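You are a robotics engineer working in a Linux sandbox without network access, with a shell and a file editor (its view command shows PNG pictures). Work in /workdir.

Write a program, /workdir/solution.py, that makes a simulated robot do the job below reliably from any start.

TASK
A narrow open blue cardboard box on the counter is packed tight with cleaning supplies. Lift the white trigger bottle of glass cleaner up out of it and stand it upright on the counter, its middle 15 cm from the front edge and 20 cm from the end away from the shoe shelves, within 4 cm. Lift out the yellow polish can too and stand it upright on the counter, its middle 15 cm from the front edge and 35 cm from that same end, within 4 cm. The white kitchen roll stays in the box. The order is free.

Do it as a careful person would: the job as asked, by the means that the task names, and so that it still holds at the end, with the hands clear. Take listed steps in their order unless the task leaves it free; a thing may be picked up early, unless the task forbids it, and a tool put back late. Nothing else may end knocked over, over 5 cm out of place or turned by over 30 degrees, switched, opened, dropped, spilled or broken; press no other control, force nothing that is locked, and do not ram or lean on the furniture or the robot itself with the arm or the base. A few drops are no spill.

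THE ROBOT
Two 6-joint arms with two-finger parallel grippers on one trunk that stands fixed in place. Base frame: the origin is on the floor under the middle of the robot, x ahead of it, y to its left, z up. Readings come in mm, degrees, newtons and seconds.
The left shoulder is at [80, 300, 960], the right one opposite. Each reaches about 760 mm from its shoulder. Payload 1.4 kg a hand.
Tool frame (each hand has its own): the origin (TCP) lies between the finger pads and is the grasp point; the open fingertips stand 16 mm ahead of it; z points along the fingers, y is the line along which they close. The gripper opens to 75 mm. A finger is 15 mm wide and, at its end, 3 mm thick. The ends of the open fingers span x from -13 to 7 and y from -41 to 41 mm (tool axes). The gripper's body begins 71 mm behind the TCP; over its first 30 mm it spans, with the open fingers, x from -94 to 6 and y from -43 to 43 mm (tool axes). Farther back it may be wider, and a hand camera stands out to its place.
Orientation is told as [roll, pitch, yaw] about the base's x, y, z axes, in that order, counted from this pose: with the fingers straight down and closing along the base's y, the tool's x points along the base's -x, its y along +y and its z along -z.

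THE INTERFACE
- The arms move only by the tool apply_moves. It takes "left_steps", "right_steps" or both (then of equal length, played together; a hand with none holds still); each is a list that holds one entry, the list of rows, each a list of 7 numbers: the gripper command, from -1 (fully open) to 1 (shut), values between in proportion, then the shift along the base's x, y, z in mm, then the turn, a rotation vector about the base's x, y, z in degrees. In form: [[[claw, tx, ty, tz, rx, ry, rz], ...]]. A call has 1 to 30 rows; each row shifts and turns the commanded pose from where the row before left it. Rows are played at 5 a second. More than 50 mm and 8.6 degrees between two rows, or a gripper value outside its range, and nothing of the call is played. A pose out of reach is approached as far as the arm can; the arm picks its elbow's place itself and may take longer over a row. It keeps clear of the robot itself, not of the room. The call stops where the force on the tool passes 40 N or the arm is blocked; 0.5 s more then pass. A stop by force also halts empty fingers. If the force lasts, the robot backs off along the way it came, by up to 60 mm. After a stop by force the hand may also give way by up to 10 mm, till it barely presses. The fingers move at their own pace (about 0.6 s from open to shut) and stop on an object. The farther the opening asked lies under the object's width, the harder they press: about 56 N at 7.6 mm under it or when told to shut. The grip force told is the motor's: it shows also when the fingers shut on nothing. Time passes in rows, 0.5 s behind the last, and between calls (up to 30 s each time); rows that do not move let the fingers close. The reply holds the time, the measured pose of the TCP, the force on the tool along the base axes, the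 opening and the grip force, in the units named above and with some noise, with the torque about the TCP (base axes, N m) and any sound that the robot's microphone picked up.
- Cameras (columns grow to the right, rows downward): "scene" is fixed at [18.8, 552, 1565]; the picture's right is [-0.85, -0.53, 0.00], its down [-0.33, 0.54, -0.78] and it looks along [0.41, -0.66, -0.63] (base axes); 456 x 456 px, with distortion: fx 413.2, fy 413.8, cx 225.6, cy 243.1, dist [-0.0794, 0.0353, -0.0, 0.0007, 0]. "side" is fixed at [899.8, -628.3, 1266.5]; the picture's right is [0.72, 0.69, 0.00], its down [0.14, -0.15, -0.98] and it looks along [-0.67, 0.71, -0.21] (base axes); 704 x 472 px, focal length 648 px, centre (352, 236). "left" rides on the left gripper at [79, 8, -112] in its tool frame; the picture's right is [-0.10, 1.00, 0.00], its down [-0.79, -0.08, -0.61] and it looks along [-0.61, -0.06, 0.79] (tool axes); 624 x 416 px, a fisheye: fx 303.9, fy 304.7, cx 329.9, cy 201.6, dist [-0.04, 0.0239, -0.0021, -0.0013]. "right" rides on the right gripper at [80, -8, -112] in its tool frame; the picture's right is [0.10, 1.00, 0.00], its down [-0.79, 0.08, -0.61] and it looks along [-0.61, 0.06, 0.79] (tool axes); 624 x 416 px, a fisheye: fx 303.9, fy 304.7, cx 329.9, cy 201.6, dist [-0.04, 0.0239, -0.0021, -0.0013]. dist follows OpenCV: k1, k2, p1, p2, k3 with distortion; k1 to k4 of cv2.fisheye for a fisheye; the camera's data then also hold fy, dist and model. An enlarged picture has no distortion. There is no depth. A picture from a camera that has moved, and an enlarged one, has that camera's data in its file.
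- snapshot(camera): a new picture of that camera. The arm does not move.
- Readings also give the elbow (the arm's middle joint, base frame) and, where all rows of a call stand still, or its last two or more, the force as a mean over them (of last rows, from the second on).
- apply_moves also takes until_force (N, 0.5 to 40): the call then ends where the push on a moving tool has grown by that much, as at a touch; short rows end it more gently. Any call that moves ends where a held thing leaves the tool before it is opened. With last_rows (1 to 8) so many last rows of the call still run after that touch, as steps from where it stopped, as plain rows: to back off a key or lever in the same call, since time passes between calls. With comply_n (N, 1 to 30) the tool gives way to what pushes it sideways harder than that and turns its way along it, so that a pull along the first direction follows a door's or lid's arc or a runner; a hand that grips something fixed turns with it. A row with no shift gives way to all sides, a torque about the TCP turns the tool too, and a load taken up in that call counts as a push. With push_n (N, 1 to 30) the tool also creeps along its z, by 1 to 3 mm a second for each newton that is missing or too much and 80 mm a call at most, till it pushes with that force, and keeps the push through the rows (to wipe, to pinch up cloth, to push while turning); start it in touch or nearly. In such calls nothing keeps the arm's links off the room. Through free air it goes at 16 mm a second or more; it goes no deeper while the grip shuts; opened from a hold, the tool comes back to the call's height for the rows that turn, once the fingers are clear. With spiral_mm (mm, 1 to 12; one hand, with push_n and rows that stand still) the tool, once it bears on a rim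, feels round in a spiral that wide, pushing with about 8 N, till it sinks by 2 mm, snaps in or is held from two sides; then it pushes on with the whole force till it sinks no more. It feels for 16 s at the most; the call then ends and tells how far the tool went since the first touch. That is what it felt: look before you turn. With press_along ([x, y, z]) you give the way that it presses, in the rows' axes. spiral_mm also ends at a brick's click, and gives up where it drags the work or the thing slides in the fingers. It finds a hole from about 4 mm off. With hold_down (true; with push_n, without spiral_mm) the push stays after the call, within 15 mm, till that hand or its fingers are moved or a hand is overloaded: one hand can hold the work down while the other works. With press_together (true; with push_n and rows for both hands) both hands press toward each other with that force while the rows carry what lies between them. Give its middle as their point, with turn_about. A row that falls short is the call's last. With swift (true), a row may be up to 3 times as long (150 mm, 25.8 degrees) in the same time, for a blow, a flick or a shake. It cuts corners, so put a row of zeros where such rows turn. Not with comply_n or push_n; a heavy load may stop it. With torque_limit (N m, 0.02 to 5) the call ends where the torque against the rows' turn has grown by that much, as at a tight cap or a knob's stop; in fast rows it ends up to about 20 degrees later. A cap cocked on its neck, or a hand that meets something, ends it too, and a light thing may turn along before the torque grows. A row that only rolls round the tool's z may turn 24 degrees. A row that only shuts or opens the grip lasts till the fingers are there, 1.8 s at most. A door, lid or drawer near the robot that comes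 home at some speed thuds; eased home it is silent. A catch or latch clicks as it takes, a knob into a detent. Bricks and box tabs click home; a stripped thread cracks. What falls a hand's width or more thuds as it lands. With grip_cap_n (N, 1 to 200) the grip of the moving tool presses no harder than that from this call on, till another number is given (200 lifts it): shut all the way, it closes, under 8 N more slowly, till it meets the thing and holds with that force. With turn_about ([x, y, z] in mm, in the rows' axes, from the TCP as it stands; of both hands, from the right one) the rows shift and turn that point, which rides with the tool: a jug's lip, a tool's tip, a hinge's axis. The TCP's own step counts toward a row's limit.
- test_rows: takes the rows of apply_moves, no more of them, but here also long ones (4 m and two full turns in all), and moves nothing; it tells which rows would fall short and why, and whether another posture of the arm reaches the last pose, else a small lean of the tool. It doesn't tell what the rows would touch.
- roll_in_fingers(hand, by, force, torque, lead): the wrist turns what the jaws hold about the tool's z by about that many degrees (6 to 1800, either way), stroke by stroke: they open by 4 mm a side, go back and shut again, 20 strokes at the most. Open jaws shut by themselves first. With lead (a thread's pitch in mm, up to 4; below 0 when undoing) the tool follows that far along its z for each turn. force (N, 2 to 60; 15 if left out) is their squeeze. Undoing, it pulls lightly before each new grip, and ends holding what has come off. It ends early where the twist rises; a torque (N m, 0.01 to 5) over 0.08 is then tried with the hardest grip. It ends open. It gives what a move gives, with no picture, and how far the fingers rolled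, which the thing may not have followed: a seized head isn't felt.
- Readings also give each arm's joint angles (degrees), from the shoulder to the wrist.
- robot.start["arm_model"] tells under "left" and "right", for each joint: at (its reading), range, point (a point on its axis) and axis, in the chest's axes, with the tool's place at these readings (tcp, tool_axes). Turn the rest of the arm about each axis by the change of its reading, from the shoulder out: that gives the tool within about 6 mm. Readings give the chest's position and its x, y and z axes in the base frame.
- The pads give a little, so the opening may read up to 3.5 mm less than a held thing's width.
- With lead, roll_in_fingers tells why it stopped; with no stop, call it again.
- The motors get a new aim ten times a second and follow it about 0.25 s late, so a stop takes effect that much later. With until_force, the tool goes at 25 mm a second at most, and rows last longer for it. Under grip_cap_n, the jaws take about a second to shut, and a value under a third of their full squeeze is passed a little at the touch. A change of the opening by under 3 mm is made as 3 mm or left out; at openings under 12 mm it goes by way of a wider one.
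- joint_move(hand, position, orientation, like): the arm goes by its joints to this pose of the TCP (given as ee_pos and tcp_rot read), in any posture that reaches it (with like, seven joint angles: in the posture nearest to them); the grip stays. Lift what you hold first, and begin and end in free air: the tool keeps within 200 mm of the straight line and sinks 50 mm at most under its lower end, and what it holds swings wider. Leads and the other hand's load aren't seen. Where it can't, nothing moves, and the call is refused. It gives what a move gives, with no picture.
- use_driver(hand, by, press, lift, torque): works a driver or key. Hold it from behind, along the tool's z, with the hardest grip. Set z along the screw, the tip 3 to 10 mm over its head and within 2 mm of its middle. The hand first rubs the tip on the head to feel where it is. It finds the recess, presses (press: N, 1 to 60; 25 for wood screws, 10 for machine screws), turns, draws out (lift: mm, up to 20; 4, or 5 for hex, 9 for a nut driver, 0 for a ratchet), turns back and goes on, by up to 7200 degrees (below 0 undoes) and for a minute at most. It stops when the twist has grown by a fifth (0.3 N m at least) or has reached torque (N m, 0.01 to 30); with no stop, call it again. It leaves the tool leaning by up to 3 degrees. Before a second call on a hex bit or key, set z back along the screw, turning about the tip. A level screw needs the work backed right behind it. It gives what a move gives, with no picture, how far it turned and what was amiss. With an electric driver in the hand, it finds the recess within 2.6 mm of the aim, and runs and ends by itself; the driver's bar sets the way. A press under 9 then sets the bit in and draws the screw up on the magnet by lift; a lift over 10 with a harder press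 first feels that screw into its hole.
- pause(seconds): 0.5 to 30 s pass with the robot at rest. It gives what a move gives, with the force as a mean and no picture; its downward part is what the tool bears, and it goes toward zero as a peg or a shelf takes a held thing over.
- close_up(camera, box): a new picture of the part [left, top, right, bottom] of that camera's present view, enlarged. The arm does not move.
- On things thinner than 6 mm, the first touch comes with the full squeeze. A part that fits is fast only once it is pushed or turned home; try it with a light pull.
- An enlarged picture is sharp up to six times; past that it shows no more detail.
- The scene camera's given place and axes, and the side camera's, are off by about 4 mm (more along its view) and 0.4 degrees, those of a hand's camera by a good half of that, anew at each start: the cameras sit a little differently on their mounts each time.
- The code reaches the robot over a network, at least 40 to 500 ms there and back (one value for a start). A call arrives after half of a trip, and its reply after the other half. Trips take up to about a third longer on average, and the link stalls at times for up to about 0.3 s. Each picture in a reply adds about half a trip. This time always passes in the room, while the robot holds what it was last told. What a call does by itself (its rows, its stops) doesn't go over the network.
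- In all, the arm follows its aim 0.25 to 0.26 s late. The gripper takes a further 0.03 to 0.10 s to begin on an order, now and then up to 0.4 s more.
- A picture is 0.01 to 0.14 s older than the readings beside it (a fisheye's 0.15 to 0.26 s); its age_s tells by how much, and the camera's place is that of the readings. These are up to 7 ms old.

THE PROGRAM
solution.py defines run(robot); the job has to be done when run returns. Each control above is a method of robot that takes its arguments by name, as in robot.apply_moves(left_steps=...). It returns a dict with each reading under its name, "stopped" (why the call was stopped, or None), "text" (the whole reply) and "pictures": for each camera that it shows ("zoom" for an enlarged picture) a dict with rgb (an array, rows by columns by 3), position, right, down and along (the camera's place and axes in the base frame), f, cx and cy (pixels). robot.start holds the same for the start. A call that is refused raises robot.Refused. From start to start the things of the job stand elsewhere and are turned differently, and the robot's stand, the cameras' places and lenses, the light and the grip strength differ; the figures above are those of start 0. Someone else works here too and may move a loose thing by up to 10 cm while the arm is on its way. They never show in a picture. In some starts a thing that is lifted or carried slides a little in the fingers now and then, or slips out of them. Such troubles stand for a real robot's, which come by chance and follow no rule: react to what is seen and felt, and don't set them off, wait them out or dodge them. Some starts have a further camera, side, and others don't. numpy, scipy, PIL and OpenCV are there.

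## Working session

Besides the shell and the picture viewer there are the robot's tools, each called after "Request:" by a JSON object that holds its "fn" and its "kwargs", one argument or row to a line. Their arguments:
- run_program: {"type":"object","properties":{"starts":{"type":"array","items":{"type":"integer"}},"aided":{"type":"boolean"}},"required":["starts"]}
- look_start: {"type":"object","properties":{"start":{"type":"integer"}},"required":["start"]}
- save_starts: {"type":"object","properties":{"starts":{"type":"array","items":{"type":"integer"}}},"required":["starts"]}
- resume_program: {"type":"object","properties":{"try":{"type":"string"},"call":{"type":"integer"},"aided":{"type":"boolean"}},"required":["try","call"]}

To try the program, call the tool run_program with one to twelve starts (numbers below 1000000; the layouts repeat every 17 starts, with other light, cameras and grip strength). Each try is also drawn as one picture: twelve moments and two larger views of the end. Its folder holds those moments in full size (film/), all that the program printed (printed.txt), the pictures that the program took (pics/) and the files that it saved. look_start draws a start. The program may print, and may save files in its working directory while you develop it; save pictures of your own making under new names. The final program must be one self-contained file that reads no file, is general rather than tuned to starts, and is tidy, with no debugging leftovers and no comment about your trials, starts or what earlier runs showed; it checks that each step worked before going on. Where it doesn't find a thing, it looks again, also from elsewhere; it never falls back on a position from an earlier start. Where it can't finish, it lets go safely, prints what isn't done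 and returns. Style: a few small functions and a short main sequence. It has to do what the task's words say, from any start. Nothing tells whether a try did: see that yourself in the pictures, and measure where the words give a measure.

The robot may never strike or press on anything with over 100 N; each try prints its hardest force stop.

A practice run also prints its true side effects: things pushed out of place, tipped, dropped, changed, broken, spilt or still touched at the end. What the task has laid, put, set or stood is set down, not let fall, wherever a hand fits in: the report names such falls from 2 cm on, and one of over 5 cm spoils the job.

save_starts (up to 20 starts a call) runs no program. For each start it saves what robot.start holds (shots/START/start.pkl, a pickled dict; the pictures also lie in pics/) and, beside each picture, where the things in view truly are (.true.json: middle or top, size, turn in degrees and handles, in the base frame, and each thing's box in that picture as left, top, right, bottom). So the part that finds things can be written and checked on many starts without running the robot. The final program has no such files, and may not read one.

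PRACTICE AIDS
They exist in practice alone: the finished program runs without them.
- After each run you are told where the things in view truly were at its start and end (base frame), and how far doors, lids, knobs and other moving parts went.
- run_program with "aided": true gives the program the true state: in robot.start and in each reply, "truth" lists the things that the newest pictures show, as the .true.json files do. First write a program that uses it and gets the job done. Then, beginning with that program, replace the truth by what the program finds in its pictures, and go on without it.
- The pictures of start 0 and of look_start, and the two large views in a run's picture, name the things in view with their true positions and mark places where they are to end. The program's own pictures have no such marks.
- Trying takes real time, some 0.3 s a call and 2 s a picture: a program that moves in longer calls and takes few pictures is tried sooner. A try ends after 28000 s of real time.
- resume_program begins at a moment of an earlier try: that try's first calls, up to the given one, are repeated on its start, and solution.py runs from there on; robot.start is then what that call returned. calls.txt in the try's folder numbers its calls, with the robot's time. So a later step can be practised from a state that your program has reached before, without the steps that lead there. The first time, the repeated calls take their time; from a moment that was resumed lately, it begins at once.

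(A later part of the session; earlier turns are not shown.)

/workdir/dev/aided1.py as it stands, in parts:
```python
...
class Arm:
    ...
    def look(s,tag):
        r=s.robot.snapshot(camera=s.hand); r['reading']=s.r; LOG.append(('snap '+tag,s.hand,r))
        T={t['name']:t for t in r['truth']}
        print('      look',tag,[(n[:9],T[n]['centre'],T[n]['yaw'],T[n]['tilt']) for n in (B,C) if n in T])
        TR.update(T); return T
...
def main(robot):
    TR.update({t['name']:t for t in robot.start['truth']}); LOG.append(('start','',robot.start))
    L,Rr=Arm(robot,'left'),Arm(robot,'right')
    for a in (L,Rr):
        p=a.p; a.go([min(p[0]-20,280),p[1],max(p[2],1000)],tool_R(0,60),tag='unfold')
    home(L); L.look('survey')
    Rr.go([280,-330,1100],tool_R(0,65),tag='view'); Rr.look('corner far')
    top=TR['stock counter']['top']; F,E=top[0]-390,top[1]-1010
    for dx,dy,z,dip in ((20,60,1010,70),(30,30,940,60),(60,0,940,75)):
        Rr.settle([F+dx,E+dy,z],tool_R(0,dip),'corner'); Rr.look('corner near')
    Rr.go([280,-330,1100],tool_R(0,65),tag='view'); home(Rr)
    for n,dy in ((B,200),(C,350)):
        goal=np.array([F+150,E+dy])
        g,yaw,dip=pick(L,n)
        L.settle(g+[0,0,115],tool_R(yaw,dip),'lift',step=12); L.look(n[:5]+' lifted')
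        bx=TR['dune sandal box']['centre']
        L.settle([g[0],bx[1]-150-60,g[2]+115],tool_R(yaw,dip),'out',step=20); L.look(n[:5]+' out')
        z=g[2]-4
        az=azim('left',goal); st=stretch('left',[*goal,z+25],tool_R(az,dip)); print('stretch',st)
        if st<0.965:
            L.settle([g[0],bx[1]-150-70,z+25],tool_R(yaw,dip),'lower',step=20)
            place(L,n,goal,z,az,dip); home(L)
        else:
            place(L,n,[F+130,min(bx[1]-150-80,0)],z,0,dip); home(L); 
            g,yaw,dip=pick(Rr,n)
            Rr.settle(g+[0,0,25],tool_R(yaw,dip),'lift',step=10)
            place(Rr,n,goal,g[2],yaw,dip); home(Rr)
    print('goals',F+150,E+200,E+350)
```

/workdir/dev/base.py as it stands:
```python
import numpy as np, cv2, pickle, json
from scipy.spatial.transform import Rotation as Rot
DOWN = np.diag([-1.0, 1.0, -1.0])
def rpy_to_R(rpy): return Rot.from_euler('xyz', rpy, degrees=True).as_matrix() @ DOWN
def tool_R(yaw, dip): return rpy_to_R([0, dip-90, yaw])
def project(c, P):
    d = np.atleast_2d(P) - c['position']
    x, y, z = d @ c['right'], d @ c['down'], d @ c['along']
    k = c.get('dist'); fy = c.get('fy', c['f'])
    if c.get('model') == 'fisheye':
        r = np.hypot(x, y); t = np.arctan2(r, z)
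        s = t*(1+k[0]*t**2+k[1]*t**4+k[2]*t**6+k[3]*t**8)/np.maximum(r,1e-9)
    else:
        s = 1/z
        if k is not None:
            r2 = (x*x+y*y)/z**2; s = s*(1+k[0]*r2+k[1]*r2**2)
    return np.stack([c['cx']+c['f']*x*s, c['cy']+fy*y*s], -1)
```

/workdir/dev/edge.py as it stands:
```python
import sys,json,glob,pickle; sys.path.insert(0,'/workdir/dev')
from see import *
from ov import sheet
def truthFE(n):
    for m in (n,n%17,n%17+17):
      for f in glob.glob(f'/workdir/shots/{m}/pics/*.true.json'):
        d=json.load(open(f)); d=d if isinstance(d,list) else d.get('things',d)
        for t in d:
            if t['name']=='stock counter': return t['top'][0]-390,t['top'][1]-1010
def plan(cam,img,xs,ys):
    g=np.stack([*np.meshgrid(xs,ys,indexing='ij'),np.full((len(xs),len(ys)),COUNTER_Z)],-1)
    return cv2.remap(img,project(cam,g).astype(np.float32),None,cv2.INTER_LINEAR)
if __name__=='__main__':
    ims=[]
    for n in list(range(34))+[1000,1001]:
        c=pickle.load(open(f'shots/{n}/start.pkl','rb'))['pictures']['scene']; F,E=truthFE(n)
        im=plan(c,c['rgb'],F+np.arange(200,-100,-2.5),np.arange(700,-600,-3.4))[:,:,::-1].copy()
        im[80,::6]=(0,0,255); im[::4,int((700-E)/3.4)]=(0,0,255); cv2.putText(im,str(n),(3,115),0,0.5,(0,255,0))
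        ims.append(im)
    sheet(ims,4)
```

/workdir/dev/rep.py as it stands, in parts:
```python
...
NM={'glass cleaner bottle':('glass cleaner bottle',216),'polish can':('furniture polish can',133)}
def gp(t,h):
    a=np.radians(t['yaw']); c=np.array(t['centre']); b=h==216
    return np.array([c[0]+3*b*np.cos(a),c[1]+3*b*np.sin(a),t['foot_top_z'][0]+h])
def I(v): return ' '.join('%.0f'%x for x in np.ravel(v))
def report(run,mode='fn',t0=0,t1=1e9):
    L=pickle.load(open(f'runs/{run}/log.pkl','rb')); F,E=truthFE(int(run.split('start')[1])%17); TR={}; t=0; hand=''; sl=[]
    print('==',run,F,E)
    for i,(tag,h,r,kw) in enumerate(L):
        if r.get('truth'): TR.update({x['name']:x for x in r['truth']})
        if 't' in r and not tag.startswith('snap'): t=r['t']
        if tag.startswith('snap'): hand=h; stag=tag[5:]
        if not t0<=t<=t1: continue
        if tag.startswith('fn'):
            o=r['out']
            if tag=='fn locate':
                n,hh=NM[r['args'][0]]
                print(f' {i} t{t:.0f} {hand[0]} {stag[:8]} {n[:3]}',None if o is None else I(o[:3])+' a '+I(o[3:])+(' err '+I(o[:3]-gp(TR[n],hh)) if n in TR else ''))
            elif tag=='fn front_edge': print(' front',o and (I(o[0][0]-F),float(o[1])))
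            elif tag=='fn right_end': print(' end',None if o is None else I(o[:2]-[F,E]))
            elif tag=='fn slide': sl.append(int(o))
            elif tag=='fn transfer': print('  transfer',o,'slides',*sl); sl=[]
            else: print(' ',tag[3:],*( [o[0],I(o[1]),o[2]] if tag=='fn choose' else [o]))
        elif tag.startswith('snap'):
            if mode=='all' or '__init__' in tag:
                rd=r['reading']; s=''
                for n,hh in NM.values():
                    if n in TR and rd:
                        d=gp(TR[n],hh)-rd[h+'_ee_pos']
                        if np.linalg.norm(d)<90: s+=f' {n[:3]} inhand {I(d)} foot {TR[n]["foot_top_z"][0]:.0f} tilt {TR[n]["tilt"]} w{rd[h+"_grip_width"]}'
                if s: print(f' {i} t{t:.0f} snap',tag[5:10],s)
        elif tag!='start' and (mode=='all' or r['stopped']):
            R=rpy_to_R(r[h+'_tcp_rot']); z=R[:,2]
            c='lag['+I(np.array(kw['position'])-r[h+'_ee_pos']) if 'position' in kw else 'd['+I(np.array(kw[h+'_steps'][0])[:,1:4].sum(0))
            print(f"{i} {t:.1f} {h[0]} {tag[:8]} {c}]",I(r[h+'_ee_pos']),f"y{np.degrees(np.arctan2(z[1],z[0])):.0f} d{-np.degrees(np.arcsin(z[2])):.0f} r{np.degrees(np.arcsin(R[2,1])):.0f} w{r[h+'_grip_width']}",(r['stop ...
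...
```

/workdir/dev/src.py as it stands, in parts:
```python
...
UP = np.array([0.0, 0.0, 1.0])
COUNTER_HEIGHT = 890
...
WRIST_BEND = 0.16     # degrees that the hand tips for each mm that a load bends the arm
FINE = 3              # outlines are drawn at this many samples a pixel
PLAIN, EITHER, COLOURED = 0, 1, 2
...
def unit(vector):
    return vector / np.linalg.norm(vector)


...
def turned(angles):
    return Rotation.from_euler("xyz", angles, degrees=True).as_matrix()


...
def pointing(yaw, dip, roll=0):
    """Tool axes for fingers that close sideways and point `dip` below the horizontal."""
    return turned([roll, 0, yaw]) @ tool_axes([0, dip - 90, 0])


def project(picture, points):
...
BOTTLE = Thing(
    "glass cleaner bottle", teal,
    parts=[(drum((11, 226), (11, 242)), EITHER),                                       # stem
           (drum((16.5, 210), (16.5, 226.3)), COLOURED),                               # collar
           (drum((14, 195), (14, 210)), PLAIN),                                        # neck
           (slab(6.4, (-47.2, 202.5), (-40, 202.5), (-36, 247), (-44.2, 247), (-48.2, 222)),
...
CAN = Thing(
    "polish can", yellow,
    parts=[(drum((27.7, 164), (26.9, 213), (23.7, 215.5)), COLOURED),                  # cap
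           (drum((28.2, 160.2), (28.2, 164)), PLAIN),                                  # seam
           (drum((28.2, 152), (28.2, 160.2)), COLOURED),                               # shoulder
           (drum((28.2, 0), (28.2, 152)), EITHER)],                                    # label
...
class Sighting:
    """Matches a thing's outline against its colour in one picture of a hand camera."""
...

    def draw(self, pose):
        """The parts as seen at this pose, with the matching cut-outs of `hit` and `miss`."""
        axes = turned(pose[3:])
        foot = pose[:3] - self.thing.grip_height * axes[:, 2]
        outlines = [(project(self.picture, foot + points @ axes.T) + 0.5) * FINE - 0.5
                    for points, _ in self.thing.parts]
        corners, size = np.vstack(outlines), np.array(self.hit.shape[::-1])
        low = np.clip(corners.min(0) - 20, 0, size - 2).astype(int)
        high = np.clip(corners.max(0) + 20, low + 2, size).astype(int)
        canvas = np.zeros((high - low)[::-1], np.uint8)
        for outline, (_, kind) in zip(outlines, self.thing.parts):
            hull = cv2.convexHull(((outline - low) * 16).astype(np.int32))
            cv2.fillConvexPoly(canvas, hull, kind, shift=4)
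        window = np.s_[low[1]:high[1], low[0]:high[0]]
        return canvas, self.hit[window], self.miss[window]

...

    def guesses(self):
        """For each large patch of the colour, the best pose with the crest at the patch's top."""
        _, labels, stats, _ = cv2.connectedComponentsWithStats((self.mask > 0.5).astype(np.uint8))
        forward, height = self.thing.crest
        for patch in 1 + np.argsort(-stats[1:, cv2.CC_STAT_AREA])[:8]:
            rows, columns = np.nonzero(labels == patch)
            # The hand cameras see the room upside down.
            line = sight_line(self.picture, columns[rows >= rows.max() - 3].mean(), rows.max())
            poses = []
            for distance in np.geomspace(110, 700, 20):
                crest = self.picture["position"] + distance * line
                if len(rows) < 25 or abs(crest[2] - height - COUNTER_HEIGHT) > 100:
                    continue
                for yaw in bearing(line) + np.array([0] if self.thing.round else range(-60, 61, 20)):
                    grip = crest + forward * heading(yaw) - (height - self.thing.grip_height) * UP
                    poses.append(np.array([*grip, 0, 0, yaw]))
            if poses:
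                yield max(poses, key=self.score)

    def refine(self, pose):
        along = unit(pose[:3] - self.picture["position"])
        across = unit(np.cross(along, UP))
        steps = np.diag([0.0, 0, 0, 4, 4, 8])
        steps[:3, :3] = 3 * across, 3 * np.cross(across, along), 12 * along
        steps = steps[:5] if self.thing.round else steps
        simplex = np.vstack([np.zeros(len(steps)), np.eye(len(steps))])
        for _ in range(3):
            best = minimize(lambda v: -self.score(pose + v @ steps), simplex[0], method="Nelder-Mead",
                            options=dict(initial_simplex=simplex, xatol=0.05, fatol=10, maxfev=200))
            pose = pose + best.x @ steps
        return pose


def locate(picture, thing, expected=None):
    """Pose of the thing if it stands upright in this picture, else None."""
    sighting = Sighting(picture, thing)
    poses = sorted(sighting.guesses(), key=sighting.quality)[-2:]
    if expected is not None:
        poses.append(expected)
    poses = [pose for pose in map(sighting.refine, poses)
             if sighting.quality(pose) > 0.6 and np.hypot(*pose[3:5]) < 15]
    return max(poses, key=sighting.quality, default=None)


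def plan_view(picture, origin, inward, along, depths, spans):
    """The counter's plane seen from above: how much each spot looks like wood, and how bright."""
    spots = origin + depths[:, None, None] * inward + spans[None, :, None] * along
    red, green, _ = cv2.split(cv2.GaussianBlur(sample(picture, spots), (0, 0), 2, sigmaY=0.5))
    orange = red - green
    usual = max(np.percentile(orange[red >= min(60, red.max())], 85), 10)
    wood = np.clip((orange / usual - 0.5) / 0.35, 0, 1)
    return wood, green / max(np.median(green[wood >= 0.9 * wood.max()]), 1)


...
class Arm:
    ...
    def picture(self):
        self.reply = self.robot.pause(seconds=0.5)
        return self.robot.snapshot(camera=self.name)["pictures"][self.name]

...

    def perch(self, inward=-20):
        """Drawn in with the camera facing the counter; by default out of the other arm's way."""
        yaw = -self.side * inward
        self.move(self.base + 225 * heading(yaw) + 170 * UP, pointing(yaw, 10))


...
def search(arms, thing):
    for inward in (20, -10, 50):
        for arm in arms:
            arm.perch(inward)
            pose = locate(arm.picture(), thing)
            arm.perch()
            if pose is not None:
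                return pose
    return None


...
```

View /workdir/my/look.png

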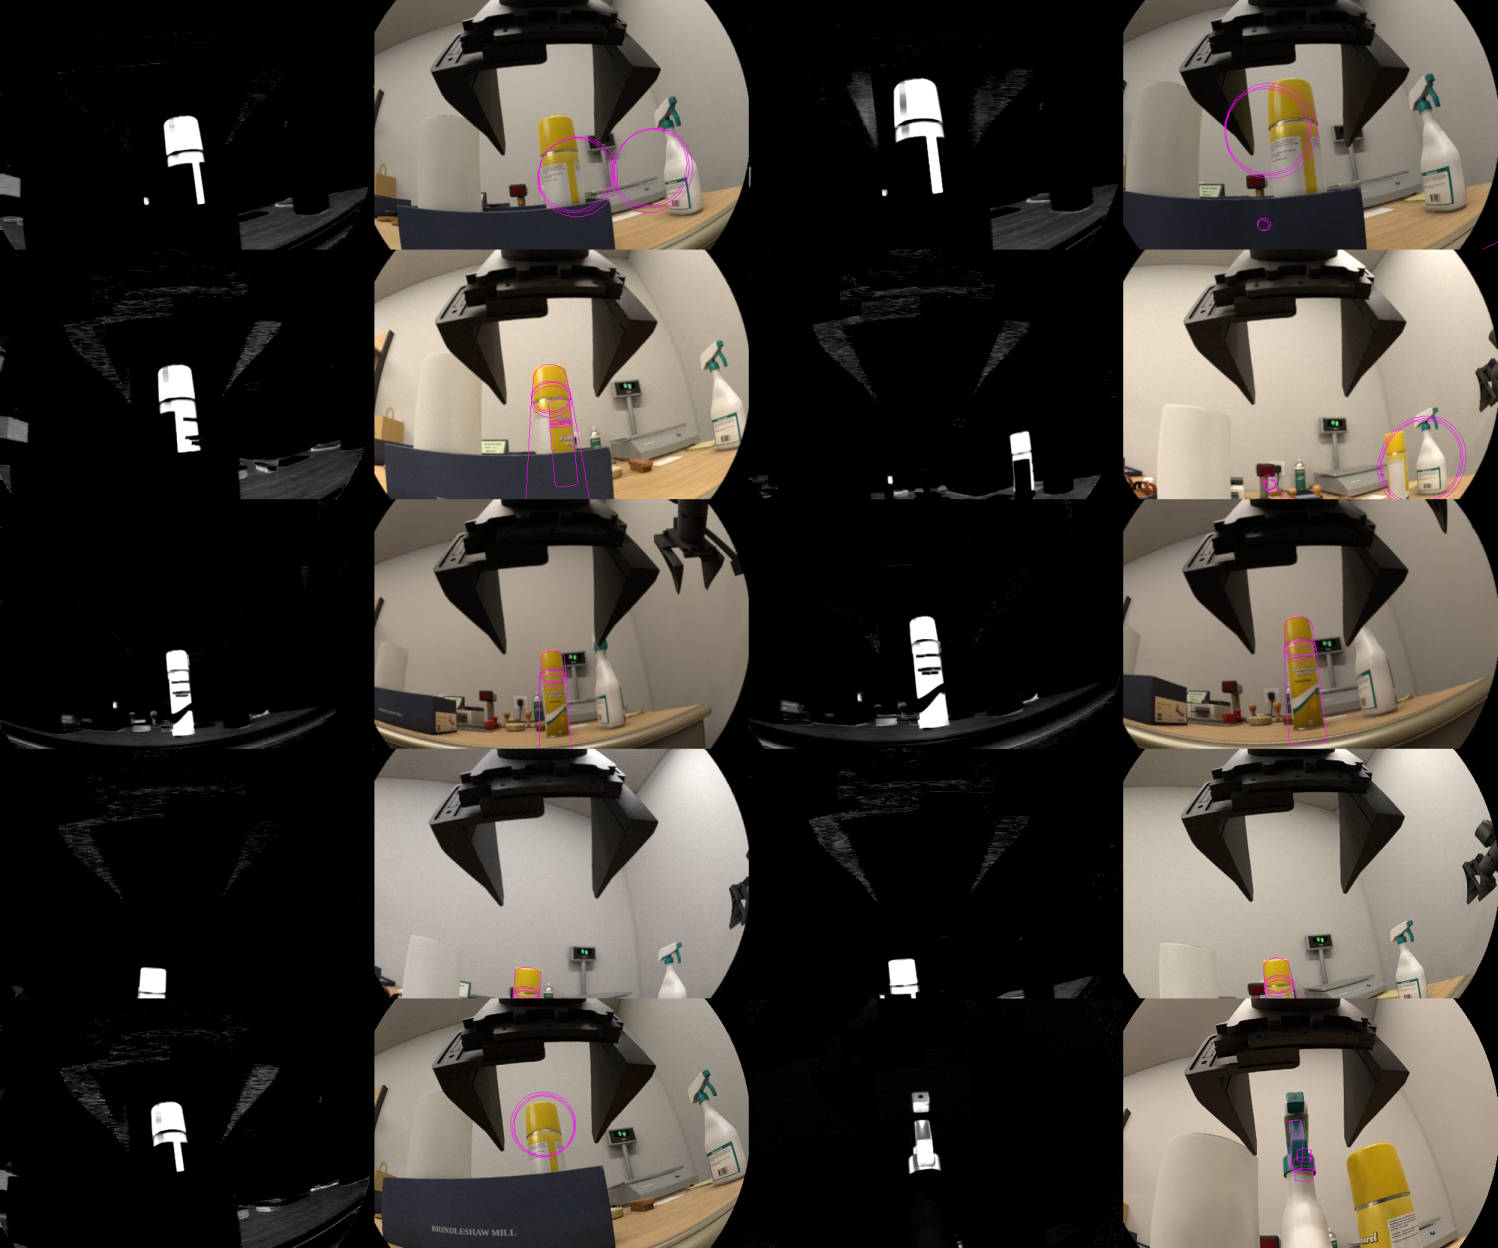

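```bash
cd /workdir; python - <<'EOF'
s=open('/workdir/dev/src.py').read()
def rep(a,b,n=1):
    global s
    assert s.count(a)==n,(a,s.count(a))
    s=s.replace(a,b)
a=s.index('    def draw(self, pose):'); b=s.index('    def guesses(self):')
s=s[:a]+'''    def draw(self, pose, window=None):
        """The parts as seen at this pose, in a window of the picture; by default one that fits them."""
        axes = turned(pose[3:])
        foot = pose[:3] - self.thing.grip_height * axes[:, 2]
        outlines = [((project(self.picture, foot + points @ axes.T) + 0.5) * FINE - 0.5, kind)
                    for points, kind in self.thing.parts]
        if window is None:
            corners = np.vstack([outline for outline, kind in outlines if kind == COLOURED])
            size = np.array(self.hit.shape[::-1])
            low = np.clip(corners.min(0) - 36, 0, size - 2).astype(int)
            high = np.clip(corners.max(0) + 36, low + 2, size).astype(int)
            window = np.s_[low[1]:high[1], low[0]:high[0]]
        canvas = np.zeros(self.hit[window].shape, np.uint8)
        for outline, kind in outlines:
            hull = cv2.convexHull(((outline - [window[1].start, window[0].start]) * 16).astype(np.int32))
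            cv2.fillConvexPoly(canvas, hull, kind, shift=4)
        return canvas, window

    def quality(self, pose):
        """Near 1 where the colour fills the outline and ends at it."""
        canvas, window = self.draw(pose)
        inside = canvas == COLOURED
        if inside[[0, -1]].any() or inside[:, [0, -1]].any():  # cut off by the picture's border
            return 0.0
        good = self.hit[window][inside].sum()
        bad = self.miss[window][inside].sum() + self.hit[window][canvas == PLAIN].sum()
        return good / (good + bad + 0.2 * (inside.sum() - good) + 1)

'''+s[b:]
rep("yield max(poses, key=self.score)","yield max(poses, key=self.quality)")
a=s.index('    def refine(self, pose):'); b=s.index('def locate(')
s=s[:a]+'''    def improve(self, pose):
        """The best pose near this one, leaving out the pixels that may have either colour."""
        canvas, window = self.draw(pose)
        unknown = cv2.dilate(np.uint8(canvas == EITHER), np.ones((1, 19))) & (canvas != COLOURED)
        gain = (self.hit[window] - self.miss[window]) * (1 - unknown)
        gain /= (canvas == COLOURED).sum() + 1

        def cost(pose):
            return LEAN_COST * (pose[3:5] ** 2).sum() - gain[self.draw(pose, window)[0] != PLAIN].sum()

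        along = unit(pose[:3] - self.picture["position"])
        across = unit(np.cross(along, UP))
        steps = np.diag([0.0, 0, 0, 4, 4, 8])
        steps[:3, :3] = 3 * across, 3 * np.cross(across, along), 12 * along
        steps = steps[:5] if self.thing.round else steps
        simplex = np.vstack([np.zeros(len(steps)), np.eye(len(steps))])
        best = minimize(lambda v: cost(pose + v @ steps), simplex[0], method="Nelder-Mead",
                        options=dict(initial_simplex=simplex, xatol=0.05, fatol=0.001, maxfev=200))
        return pose + best.x @ steps


'''+s[b:]
rep('''    poses = [pose for pose in map(sighting.refine, poses)
             if sighting.quality(pose) > 0.6 and np.hypot(*pose[3:5]) < 15]
''','''    for _ in range(4):
        poses = [sighting.improve(pose) for pose in poses]
    poses = [pose for pose in poses if sighting.quality(pose) > 0.6 and np.hypot(*pose[3:5]) < 15
             and abs(pose[2] - thing.grip_height - COUNTER_HEIGHT) < 70]
''')
rep('''FINE = 3 ''','''LEAN_COST = 1e-4      # share of a thing's outline that a square degree of lean has to explain
FINE = 3 ''')
rep('''    def perch(self, inward=-20):''','''    def perch(self, inward=-20, dip=10):''')
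rep("170 * UP, pointing(yaw, 10))","170 * UP, pointing(yaw, dip))")
rep("            arm.perch(inward)\n","            arm.perch(inward, thing.dip + 12)\n")
open('/workdir/dev/src.py','w').write(s)
EOF
cat > dev/reloc.py <<'EOF'
"""re-run locate on all logged pictures and compare with truth"""
import sys,pickle,glob,os,time; sys.path.insert(0,'/workdir/dev')
import src
from src import *
from rep import gp,NM,I
from multiprocessing import Pool
def build(pats):
    D=[]
    for d in [d for a in pats for d in sorted(glob.glob(f'runs/{a}_start*'))]:
        L=pickle.load(open(d+'/log.pkl','rb')); TR={}
        for i,(tag,h,r,kw) in enumerate(L):
            if r.get('truth'): TR.update({x['name']:x for x in r['truth']})
            if tag=='fn locate':
                n,hh=NM[r['args'][0]]
                if n in TR and TR[n]['tilt']<3: D.append(dict(run=d[5:],i=i,tag=L[i-1][0][5:7],hand=L[i-1][1],bottle=hh==216,pic=L[i-1][2]['pictures'][L[i-1][1]],true=gp(TR[n],hh),old=r['out']))
    return D
def one(e):
    th=BOTTLE if e['bottle'] else CAN; t=time.process_time(); p=locate(e['pic'],th)
    return p,(None if p is None else Sighting(e['pic'],th).quality(p)),time.process_time()-t
if __name__=='__main__':
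    which=sys.argv[1]; src.LEAN_COST=float(sys.argv[2])
    D=[e for e in build(sys.argv[3:]) if e['bottle']==(which=='b')]
    with Pool(2) as P: R=P.map(one,D)
    last=None
    for e,(p,q,t) in zip(D,R):
        k=(e['run'],e['hand'])
        if k!=last: print('\n'+k[0][4:],k[1][0],end=': ')
        last=k; print(e['tag'][:1]+('None' if p is None else '(%s a%s q%.0f)'%(I(p[:3]-e['true']),I(p[3:5]),100*q)),end=' ')
    print('\ncpu',np.mean([r[2] for r in R]))
EOF
time python dev/reloc.py c 1e-4 020 021
```

```text
start1 l: s(-4 -3 -12 a0 4 q89) 
start1 r: a(1 5 11 a3 -1 q91) a(-1 3 9 a3 -1 q90) a(1 3 10 a3 -2 q88) (-1 5 10 a3 -2 q92) 
start12 l: s(-3 -5 -18 a-1 3 q86) a(9 -3 -4 a-1 -2 q91) a(4 1 -5 a-1 -1 q90) a(4 1 -4 a-1 -1 q88) (5 -1 -4 a-1 -1 q92) 
start12 r: a(-4 -1 8 a2 -2 q91) a(-5 -3 6 a2 -1 q90) a(-5 -2 7 a2 -2 q89) (-4 -0 8 a2 -3 q93) 
start9 l: s(-2 -5 33 a6 -3 q91) a(-14 -19 18 a-1 -2 q92) a(-12 -14 22 a-1 -3 q90) aNone (-14 -19 20 a-1 -3 q93) a(-13 -20 16 a-2 -2 q92) a(-13 -15 22 a-1 -3 q90) a(-12 -13 24 a-1 -4 q89) (-14 -17 24 a-1 -3 q92) 
start0 l: s(4 2 -2 a2 2 q90) 
start0 r: a(7 -2 14 a3 -3 q91) a(5 -2 11 a3 -2 q89) a(4 -1 11 a3 -2 q87) (0 1 9 a3 -1 q93) a(6 -2 13 a3 -3 q91) a(4 -3 11 a3 -2 q89) a(4 -2 11 a3 -2 q87) (4 -3 11 a2 -2 q92) 
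start2 l: s(-7 -4 -7 a-2 4 q90) a(8 -3 -2 a-3 -1 q90) a(6 -1 -2 a-3 -1 q89) a(6 -1 -1 a-2 -1 q87) (3 -3 0 a-3 -1 q90) 
start4 l: s(1 -5 18 a3 -1 q92) a(2 -9 12 a0 -2 q90) a(2 -5 15 a1 -2 q89) a(3 -3 15 a1 -3 q87) (1 -9 8 a-0 -1 q90) s(-3 -9 9 a3 1 q88) 
start5 l: s(-3 -13 -13 a-0 4 q90) a(13 -8 -4 a-1 -1 q90) a(10 -3 -3 a-1 -0 q89) a(9 -2 -3 a-1 -0 q87) (11 -4 -6 a-1 1 q90) a(19 -5 -11 a-1 1 q88) (32 20 -19 a1 -1 q87) s(-9 -16 -13 a-1 3 q87) a(15 -7 -11 a-1 0 q89) (14 15 -25 a0 2 q87) s(-10 -17 -14 a-1 3 q87) a(13 -6 -10 a-1 1 q89) (20 11 -23 a0 1 q88) s(-13 -17 -14 a-2 3 q88) a(14 -7 -11 a-1 1 q89) (16 15 -25 a0 2 q87) s(-12 -16 -13 a-1 3 q88) a(13 -5 -10 a-1 1 q90) (21 9 -23 a-1 0 q89) s(-15 -15 -13 a-2 3 q87) a(15 -6 -13 a-1 1 q89) (13 22 -26 a1 2 q86) s(-8 -17 -13 a-1 3 q87) a(13 -6 -11 a-1 1 q89) (15 15 -25 a0 1 q87) s(-11 -16 -14 a-1 4 q88) a(14 -6 -9 a-1 1 q89) a(17 -2 -6 a-1 0 q90) (23 0 -16 a-1 1 q89) 
start6 l: sNone 
start6 r: s(9 5 -48 a2 5 q82) 
start6 l: a(26 -5 -29 a8 2 q88) a(22 2 -25 a8 3 q85) a(21 2 -24 a8 3 q84) (22 2 -22 a8 3 q89) 
start7 l: s(-3 -2 -26 a-2 5 q90) 
start7 r: s(7 10 -36 a-2 4 q81) 
start7 l: a(15 1 -9 a-1 0 q90) a(12 4 -9 a-1 1 q89) a(12 3 -8 a-1 1 q87) (10 4 -5 a-1 1 q90) 
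cpu 0.2471711054523809
real	0m11.924s
user	0m21.683s
sys	0m0.379s
```

```bash
cd /workdir; time python dev/reloc.py b 1e-4 020 021
```

```text
start1 l: s(11 -12 -12 a4 4 q85) a(13 -6 -1 a1 -1 q79) a(12 -2 -1 a1 -2 q80) a(13 -1 -0 a1 -1 q68) (14 -3 2 a1 -1 q83) 
start1 r: a(2 3 10 a3 -1 q83) a(0 1 10 a3 -2 q83) a(0 1 10 a3 -1 q71) (-1 3 12 a1 -2 q86) s(2 2 6 a1 1 q85) 
start12 l: s(15 -6 -17 a-0 2 q84) a(8 -3 -5 a0 -1 q79) a(7 -0 -6 a-1 -1 q77) a(9 0 -4 a-1 -2 q67) (8 -3 -4 a-0 -0 q84) 
start12 r: a(-1 -1 7 a2 -0 q81) a(-1 -3 6 a3 -0 q82) a(-2 -3 6 a2 -1 q68) (-1 -3 6 a0 2 q84) s(11 -7 3 a-0 2 q74) a(1 -2 9 a1 -0 q81) a(-1 -4 7 a2 -2 q83) a(-1 -4 7 a2 -1 q71) (-2 -4 6 a2 -1 q84) 
start9 l: s(-8 -11 40 a5 -4 q86) a(-14 -9 30 a0 -4 q88) a(-14 -6 32 a1 -5 q86) a(-13 -7 32 a1 -3 q77) (-16 -9 23 a-0 -2 q85) 
start9 r: a(4 13 14 a3 -1 q86) a(5 7 14 a2 -1 q82) a(4 5 13 a3 -2 q72) (4 8 13 a2 -2 q87) s(7 18 11 a0 0 q84) 
start0 l: s(13 -8 1 a3 1 q79) a(3 -3 6 a0 -1 q83) a(3 -1 6 a1 -3 q82) a(3 -1 6 a0 -3 q69) (1 -5 9 a0 -2 q84) 
start0 r: a(2 -5 2 a3 0 q86) a(3 -7 6 a3 -1 q77) a(5 -6 8 a3 1 q69) (6 -4 12 a2 -2 q81) s(9 -8 5 a2 -0 q84) 
start2 l: s(9 -8 -9 a0 2 q86) a(10 -4 -2 a-2 -1 q83) a(8 -1 -2 a-3 -1 q77) a(8 -1 -1 a-2 -1 q69) (8 -3 -1 a-2 -0 q84) 
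start2 r: a(8 -0 10 a4 0 q80) a(6 -1 8 a5 0 q80) a(7 -1 8 a5 -1 q68) (6 -1 7 a5 -1 q84) s(13 -3 -3 a4 2 q81) 
start3 l: s(6 -7 9 a1 2 q84) a(4 -3 12 a-2 -1 q82) a(4 0 11 a-2 -2 q82) a(4 0 11 a-2 -2 q67) None (27 14 9 a-4 -0 q65) a(3 -4 12 a-2 -2 q80) a(4 -2 10 a-2 -1 q78) a(3 1 9 a-3 -3 q68) None a(4 -2 7 a-3 0 q85) a(4 0 10 a-2 -3 q76) a(3 0 10 a-2 -2 q67) (2 -3 9 a-3 -1 q83) 
start3 r: a(4 -2 8 a5 1 q84) a(5 -3 10 a5 -1 q78) a(4 -2 10 a5 -1 q68) (2 -3 10 a3 -2 q84) 
start4 l: s(8 -10 24 a3 -2 q74) a(2 -4 17 a2 -2 q86) a(1 -1 21 a2 -2 q82) a(2 -0 20 a3 -3 q71) (-0 -2 18 a2 -2 q87) a(2 -3 19 a3 -2 q84) a(1 -2 22 a3 -3 q80) a(1 -0 20 a3 -3 q75) None s(10 -8 24 a2 -3 q72) a(2 -4 18 a3 -2 q87) a(1 -1 22 a3 -3 q81) a(2 -0 21 a3 -3 q74) (3 -2 18 a3 -2 q88) a(2 -5 17 a5 -2 q87) a(1 -5 21 a4 -3 q83) a(1 -3 20 a4 -3 q77) (2 1 16 a4 -2 q89) a(1 -2 15 a5 -2 q87) a(0 -4 20 a5 -2 q84) a(0 -2 19 a5 -3 q77) (2 -4 12 a1 -1 q83) 
start4 r: a(-8 4 15 a8 -0 q85) a(-7 3 16 a8 -3 q84) a(-9 2 16 a8 -3 q72) (-11 8 10 a9 -2 q89) a(-9 3 11 a8 -1 q85) a(-7 3 16 a8 -2 q84) a(-8 2 16 a8 -2 q72) (-11 5 11 a9 -3 q83) a(-9 4 24 a7 -4 q86) a(-7 3 24 a7 -5 q86) a(-6 5 24 a6 -3 q77) (-7 3 26 a5 -5 q88) s(-7 -2 21 a4 -2 q81) 
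start5 l: s(16 -12 -12 a-1 3 q84) a(12 -8 -2 a1 1 q83) a(9 -4 -2 a1 -0 q78) a(9 -5 -2 a0 0 q68) (17 -6 -0 a0 1 q83) 
start5 r: a(13 2 -4 a-2 1 q85) a(12 -1 -2 a-2 -1 q78) a(12 -2 -2 a-2 -1 q69) (9 1 -5 a-3 0 q86) 
start6 l: s(23 2 -33 a8 3 q86) a(24 -0 -34 a7 2 q81) a(26 0 -29 a7 1 q74) a(26 2 -25 a7 1 q71) (27 3 -22 a9 2 q84) 
start6 r: a(22 0 -11 a-3 -1 q82) a(21 -2 -12 a-3 -1 q82) a(96 -13 25 a13 -8 q65) (20 3 -21 a-1 2 q86) s(17 3 -31 a-1 3 q86) 
start7 l: s(9 -2 -26 a-1 3 q86) a(14 -2 -12 a-1 1 q81) a(12 1 -10 a-1 -1 q76) a(14 1 -8 a-2 -1 q69) (16 1 -4 a-0 1 q84) 
start7 r: a(12 3 -2 a-3 -0 q85) a(11 0 -2 a-3 -1 q82) a(11 0 -2 a-3 -0 q72) (12 3 -5 a-4 2 q85) s(16 5 -6 a-5 1 q84) 
cpu 0.5058069713308823
real	0m37.415s
user	1m9.767s
sys	0m0.485s
```

```bash
cd /workdir; cat > dev/resid.py <<'EOF'
import sys; sys.path.insert(0,'/workdir/dev')
from reloc import *
D=[e for e in build(['020','021']) if e['bottle'] and e['tag']=='ap']
ims=[]
for e in D[1::9][:3]+D[2::9][:5]:
    s=Sighting(e['pic'],BOTTLE); p=locate(e['pic'],BOTTLE,e['old']); c,w=s.draw(p)
    rgb=cv2.resize(e['pic']['rgb'],None,fx=3,fy=3)[w]; r=np.stack([255*s.miss[w]*(c==2),255*s.hit[w]*(c!=0),255*s.hit[w]*(c==0)],-1).astype(np.uint8)
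    im=np.vstack([r,np.clip(rgb*1.5,0,255).astype(np.uint8)])[::-1,::-1]; ims.append(cv2.resize(im,(int(im.shape[1]*800/im.shape[0]),800)))
cv2.imwrite('my/look.png',np.hstack(ims)[...,::-1])
EOF
python dev/resid.py
```

```text
(no output)
```

View /workdir/my/look.png

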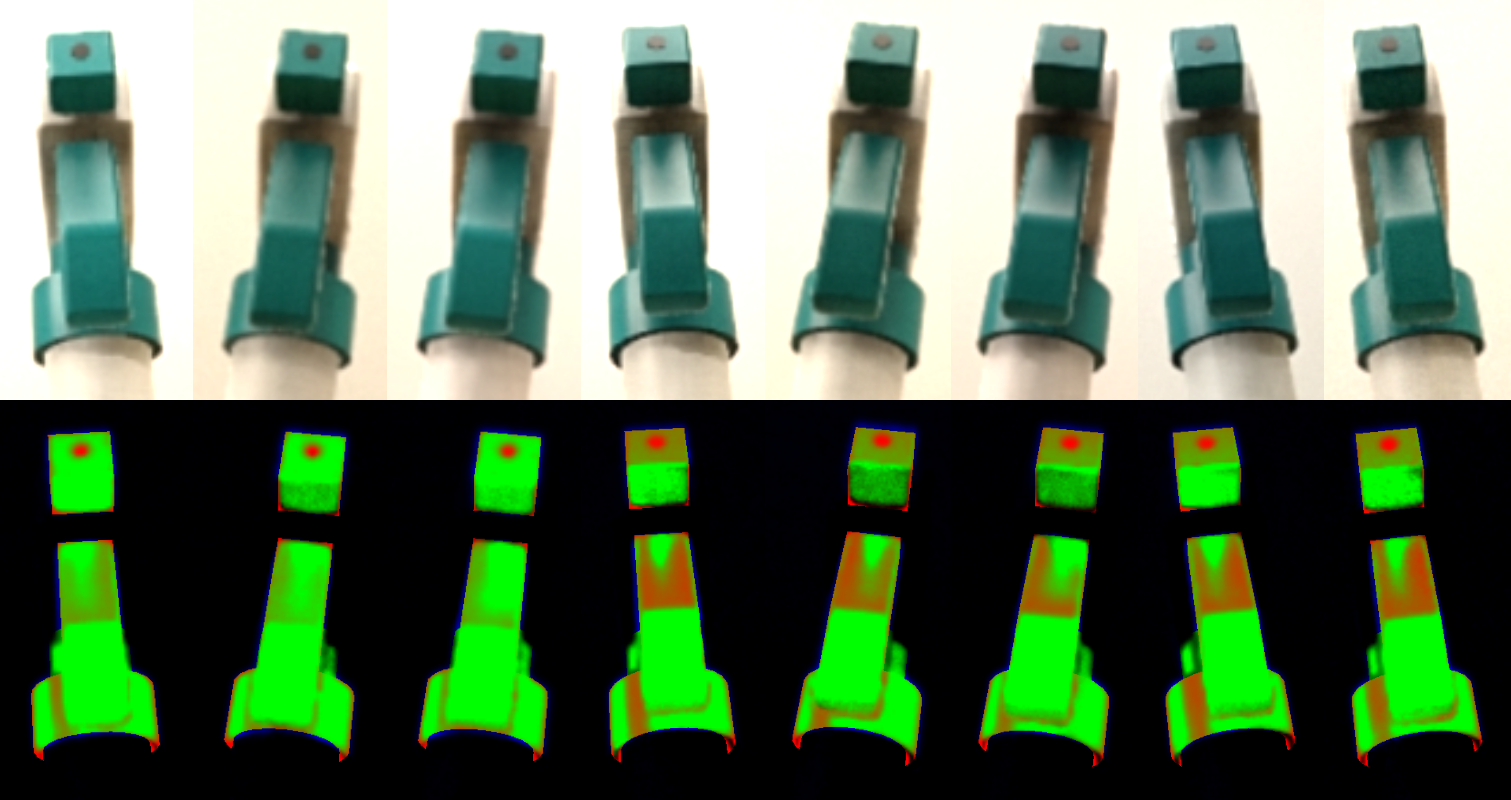

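```bash
cd /workdir; python - <<'EOF'
s=open('/workdir/dev/src.py').read()
a=s.index('def locate('); b=s.index('def plan_view(')
s=s[:a]+'''    def best(self, poses):
        """The best upright match that grows out of these poses, or None."""
        for _ in range(4):
            poses = [self.improve(pose) for pose in poses]
        poses = [pose for pose in poses if self.quality(pose) > 0.6 and np.hypot(*pose[3:5]) < 15
                 and abs(pose[2] - self.thing.grip_height - COUNTER_HEIGHT) < 70]
        return max(poses, key=self.quality, default=None)


def locate(picture, thing, expected=None):
    """Pose of the thing if it stands upright in this picture, else None."""
    sighting = Sighting(picture, thing)
    pose = None if expected is None else sighting.best([expected])
    return sighting.best(sorted(sighting.guesses(), key=sighting.quality)[-2:]) if pose is None else pose


'''+s[b:]
s=s.replace("        return pose + best.x @ steps\n\n\n    def best","        return pose + best.x @ steps\n\n    def best")
open('/workdir/dev/src.py','w').write(s)
EOF
cat dev/src.py dev/wrap.py > solution.py; python -c "import solution"
cat > dev/summ.py <<'EOF'
"""one line per try: placement errors, attempts"""
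import sys,glob,pickle,numpy as np
sys.path.insert(0,'/workdir/dev')
from rep import *
for pat in sys.argv[1:]:
  for d in sorted(glob.glob(f'runs/{pat}_start*'),key=lambda d:int(d.split('start')[1])):
    L=pickle.load(open(d+'/log.pkl','rb')); n=int(d.split('start')[1]); F,E=truthFE(n%17); TR={}; T0={}; tr=''; c=None; seen={}; nn=0
    for i,(tag,h,r,kw) in enumerate(L):
        for x in r.get('truth') or []: TR[x['name']]=x; T0.setdefault(x['name'],x)
        if tag=='fn right_end' and r['out'] is not None: c=r['out'][:2]-[F,E]
        if tag=='fn choose': ch=r['out'][0][0]+r['args'][0][0]
        if tag=='fn transfer': tr+=' '+ch+('+' if r['out'] else '-')
        if tag=='fn locate':
            nn+=r['out'] is None
            if r['out'] is not None and L[i-1][0].strip()=='snap': seen[r['args'][0]]=r['out']
    s=f'{d[5:]} corner {I(c)} none {nn}|'
    for (k,(nm,hh)),dy in zip(NM.items(),(200,350)):
        if nm in TR and k in seen: s+=f" {k[:3]} {I(np.array(TR[nm]['centre'][:2])-[F+150,E+dy])} (seen {I(seen[k][:2]-c-[F+150,E+dy])} z{seen[k][2]-890-hh:.0f} r{seen[k][3]:.0f})"
        elif k in seen: s+=f" {k[:3]} (seen {I(seen[k][:2]-c-[F+150,E+dy])} z{seen[k][2]-890-hh:.0f} r{seen[k][3]:.0f})"
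    if TR: s+=' | box %s roll %.0f'%(I(np.subtract(TR['dune sandal box']['centre'],T0['dune sandal box']['centre'])[:2]),TR['kitchen roll']['yaw']-T0['kitchen roll']['yaw'])
    print(s,'|'+tr)
EOF
python dev/summ.py 020 021
```

```text
020_start1 corner 2 5 none 0| gla 7 6 (seen 6 4 z12 r1) pol 4 7 (seen -7 6 z7 r3) | box 1 -2 roll 0 | lg+ rg+ rp+
020_start9 corner -6 16 none 0| gla -11 15 (seen 2 7 z13 r3) pol 12 21 (seen -14 -12 z17 r-1) | box 0 0 roll 0 | lg+ rg+ lp- lp+
020_start12 corner -4 4 none 0| gla 8 -4 (seen 13 -11 z7 r2) pol 11 0 (seen -2 -4 z4 r3) | box 1 0 roll 1 | lg+ rg+ lp+ rp+ rg+
021_start0 corner -2 2 none 0| gla -11 4 (seen -0 -2 z12 r2) pol 5 0 (seen 4 -5 z8 r2) | box 0 0 roll 1 | lg+ rg+ rp- rp+
021_start2 corner 0 6 none 0| gla -7 -6 (seen 1 -13 z7 r5) pol 4 4 (seen -7 -5 z-6 r-3) | box 0 0 roll 1 | lg+ rg+ lp+
021_start3 corner -8 3 none 7| gla -23 -11 (seen -10 -16 z11 r3) | box -1 0 roll 8 | lg- lg- lg- lg+ rg+
021_start4 corner 4 -2 none 2| gla 8 -12 (seen -0 -7 z26 r5) | box -20 3 roll 22 | lg- lg- lg- lg- lg+ rg- rg- rg+ lp+
021_start5 corner 4 9 none 16| gla -2 19 (seen 7 11 z-5 r-3) pol 0 6 (seen -77 -1 z-52 r3) | box 0 0 roll 0 | lg+ rg+ lp+ lp- lp- lp- lp- lp- lp- lp- lp-
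021_start6 corner 2 22 none 1| gla -16 13 (seen 4 -6 z-21 r-0) pol -19 -4 (seen -9 -20 z-26 r8) | box 0 -1 roll 3 | lg+ rg+ lp+
021_start7 corner 8 11 none 1| gla -5 23 (seen 2 14 z-5 r-4) pol 0 3 (seen -20 -4 z-14 r-2) | box 0 0 roll 3 | lg+ rg+ lp+
```

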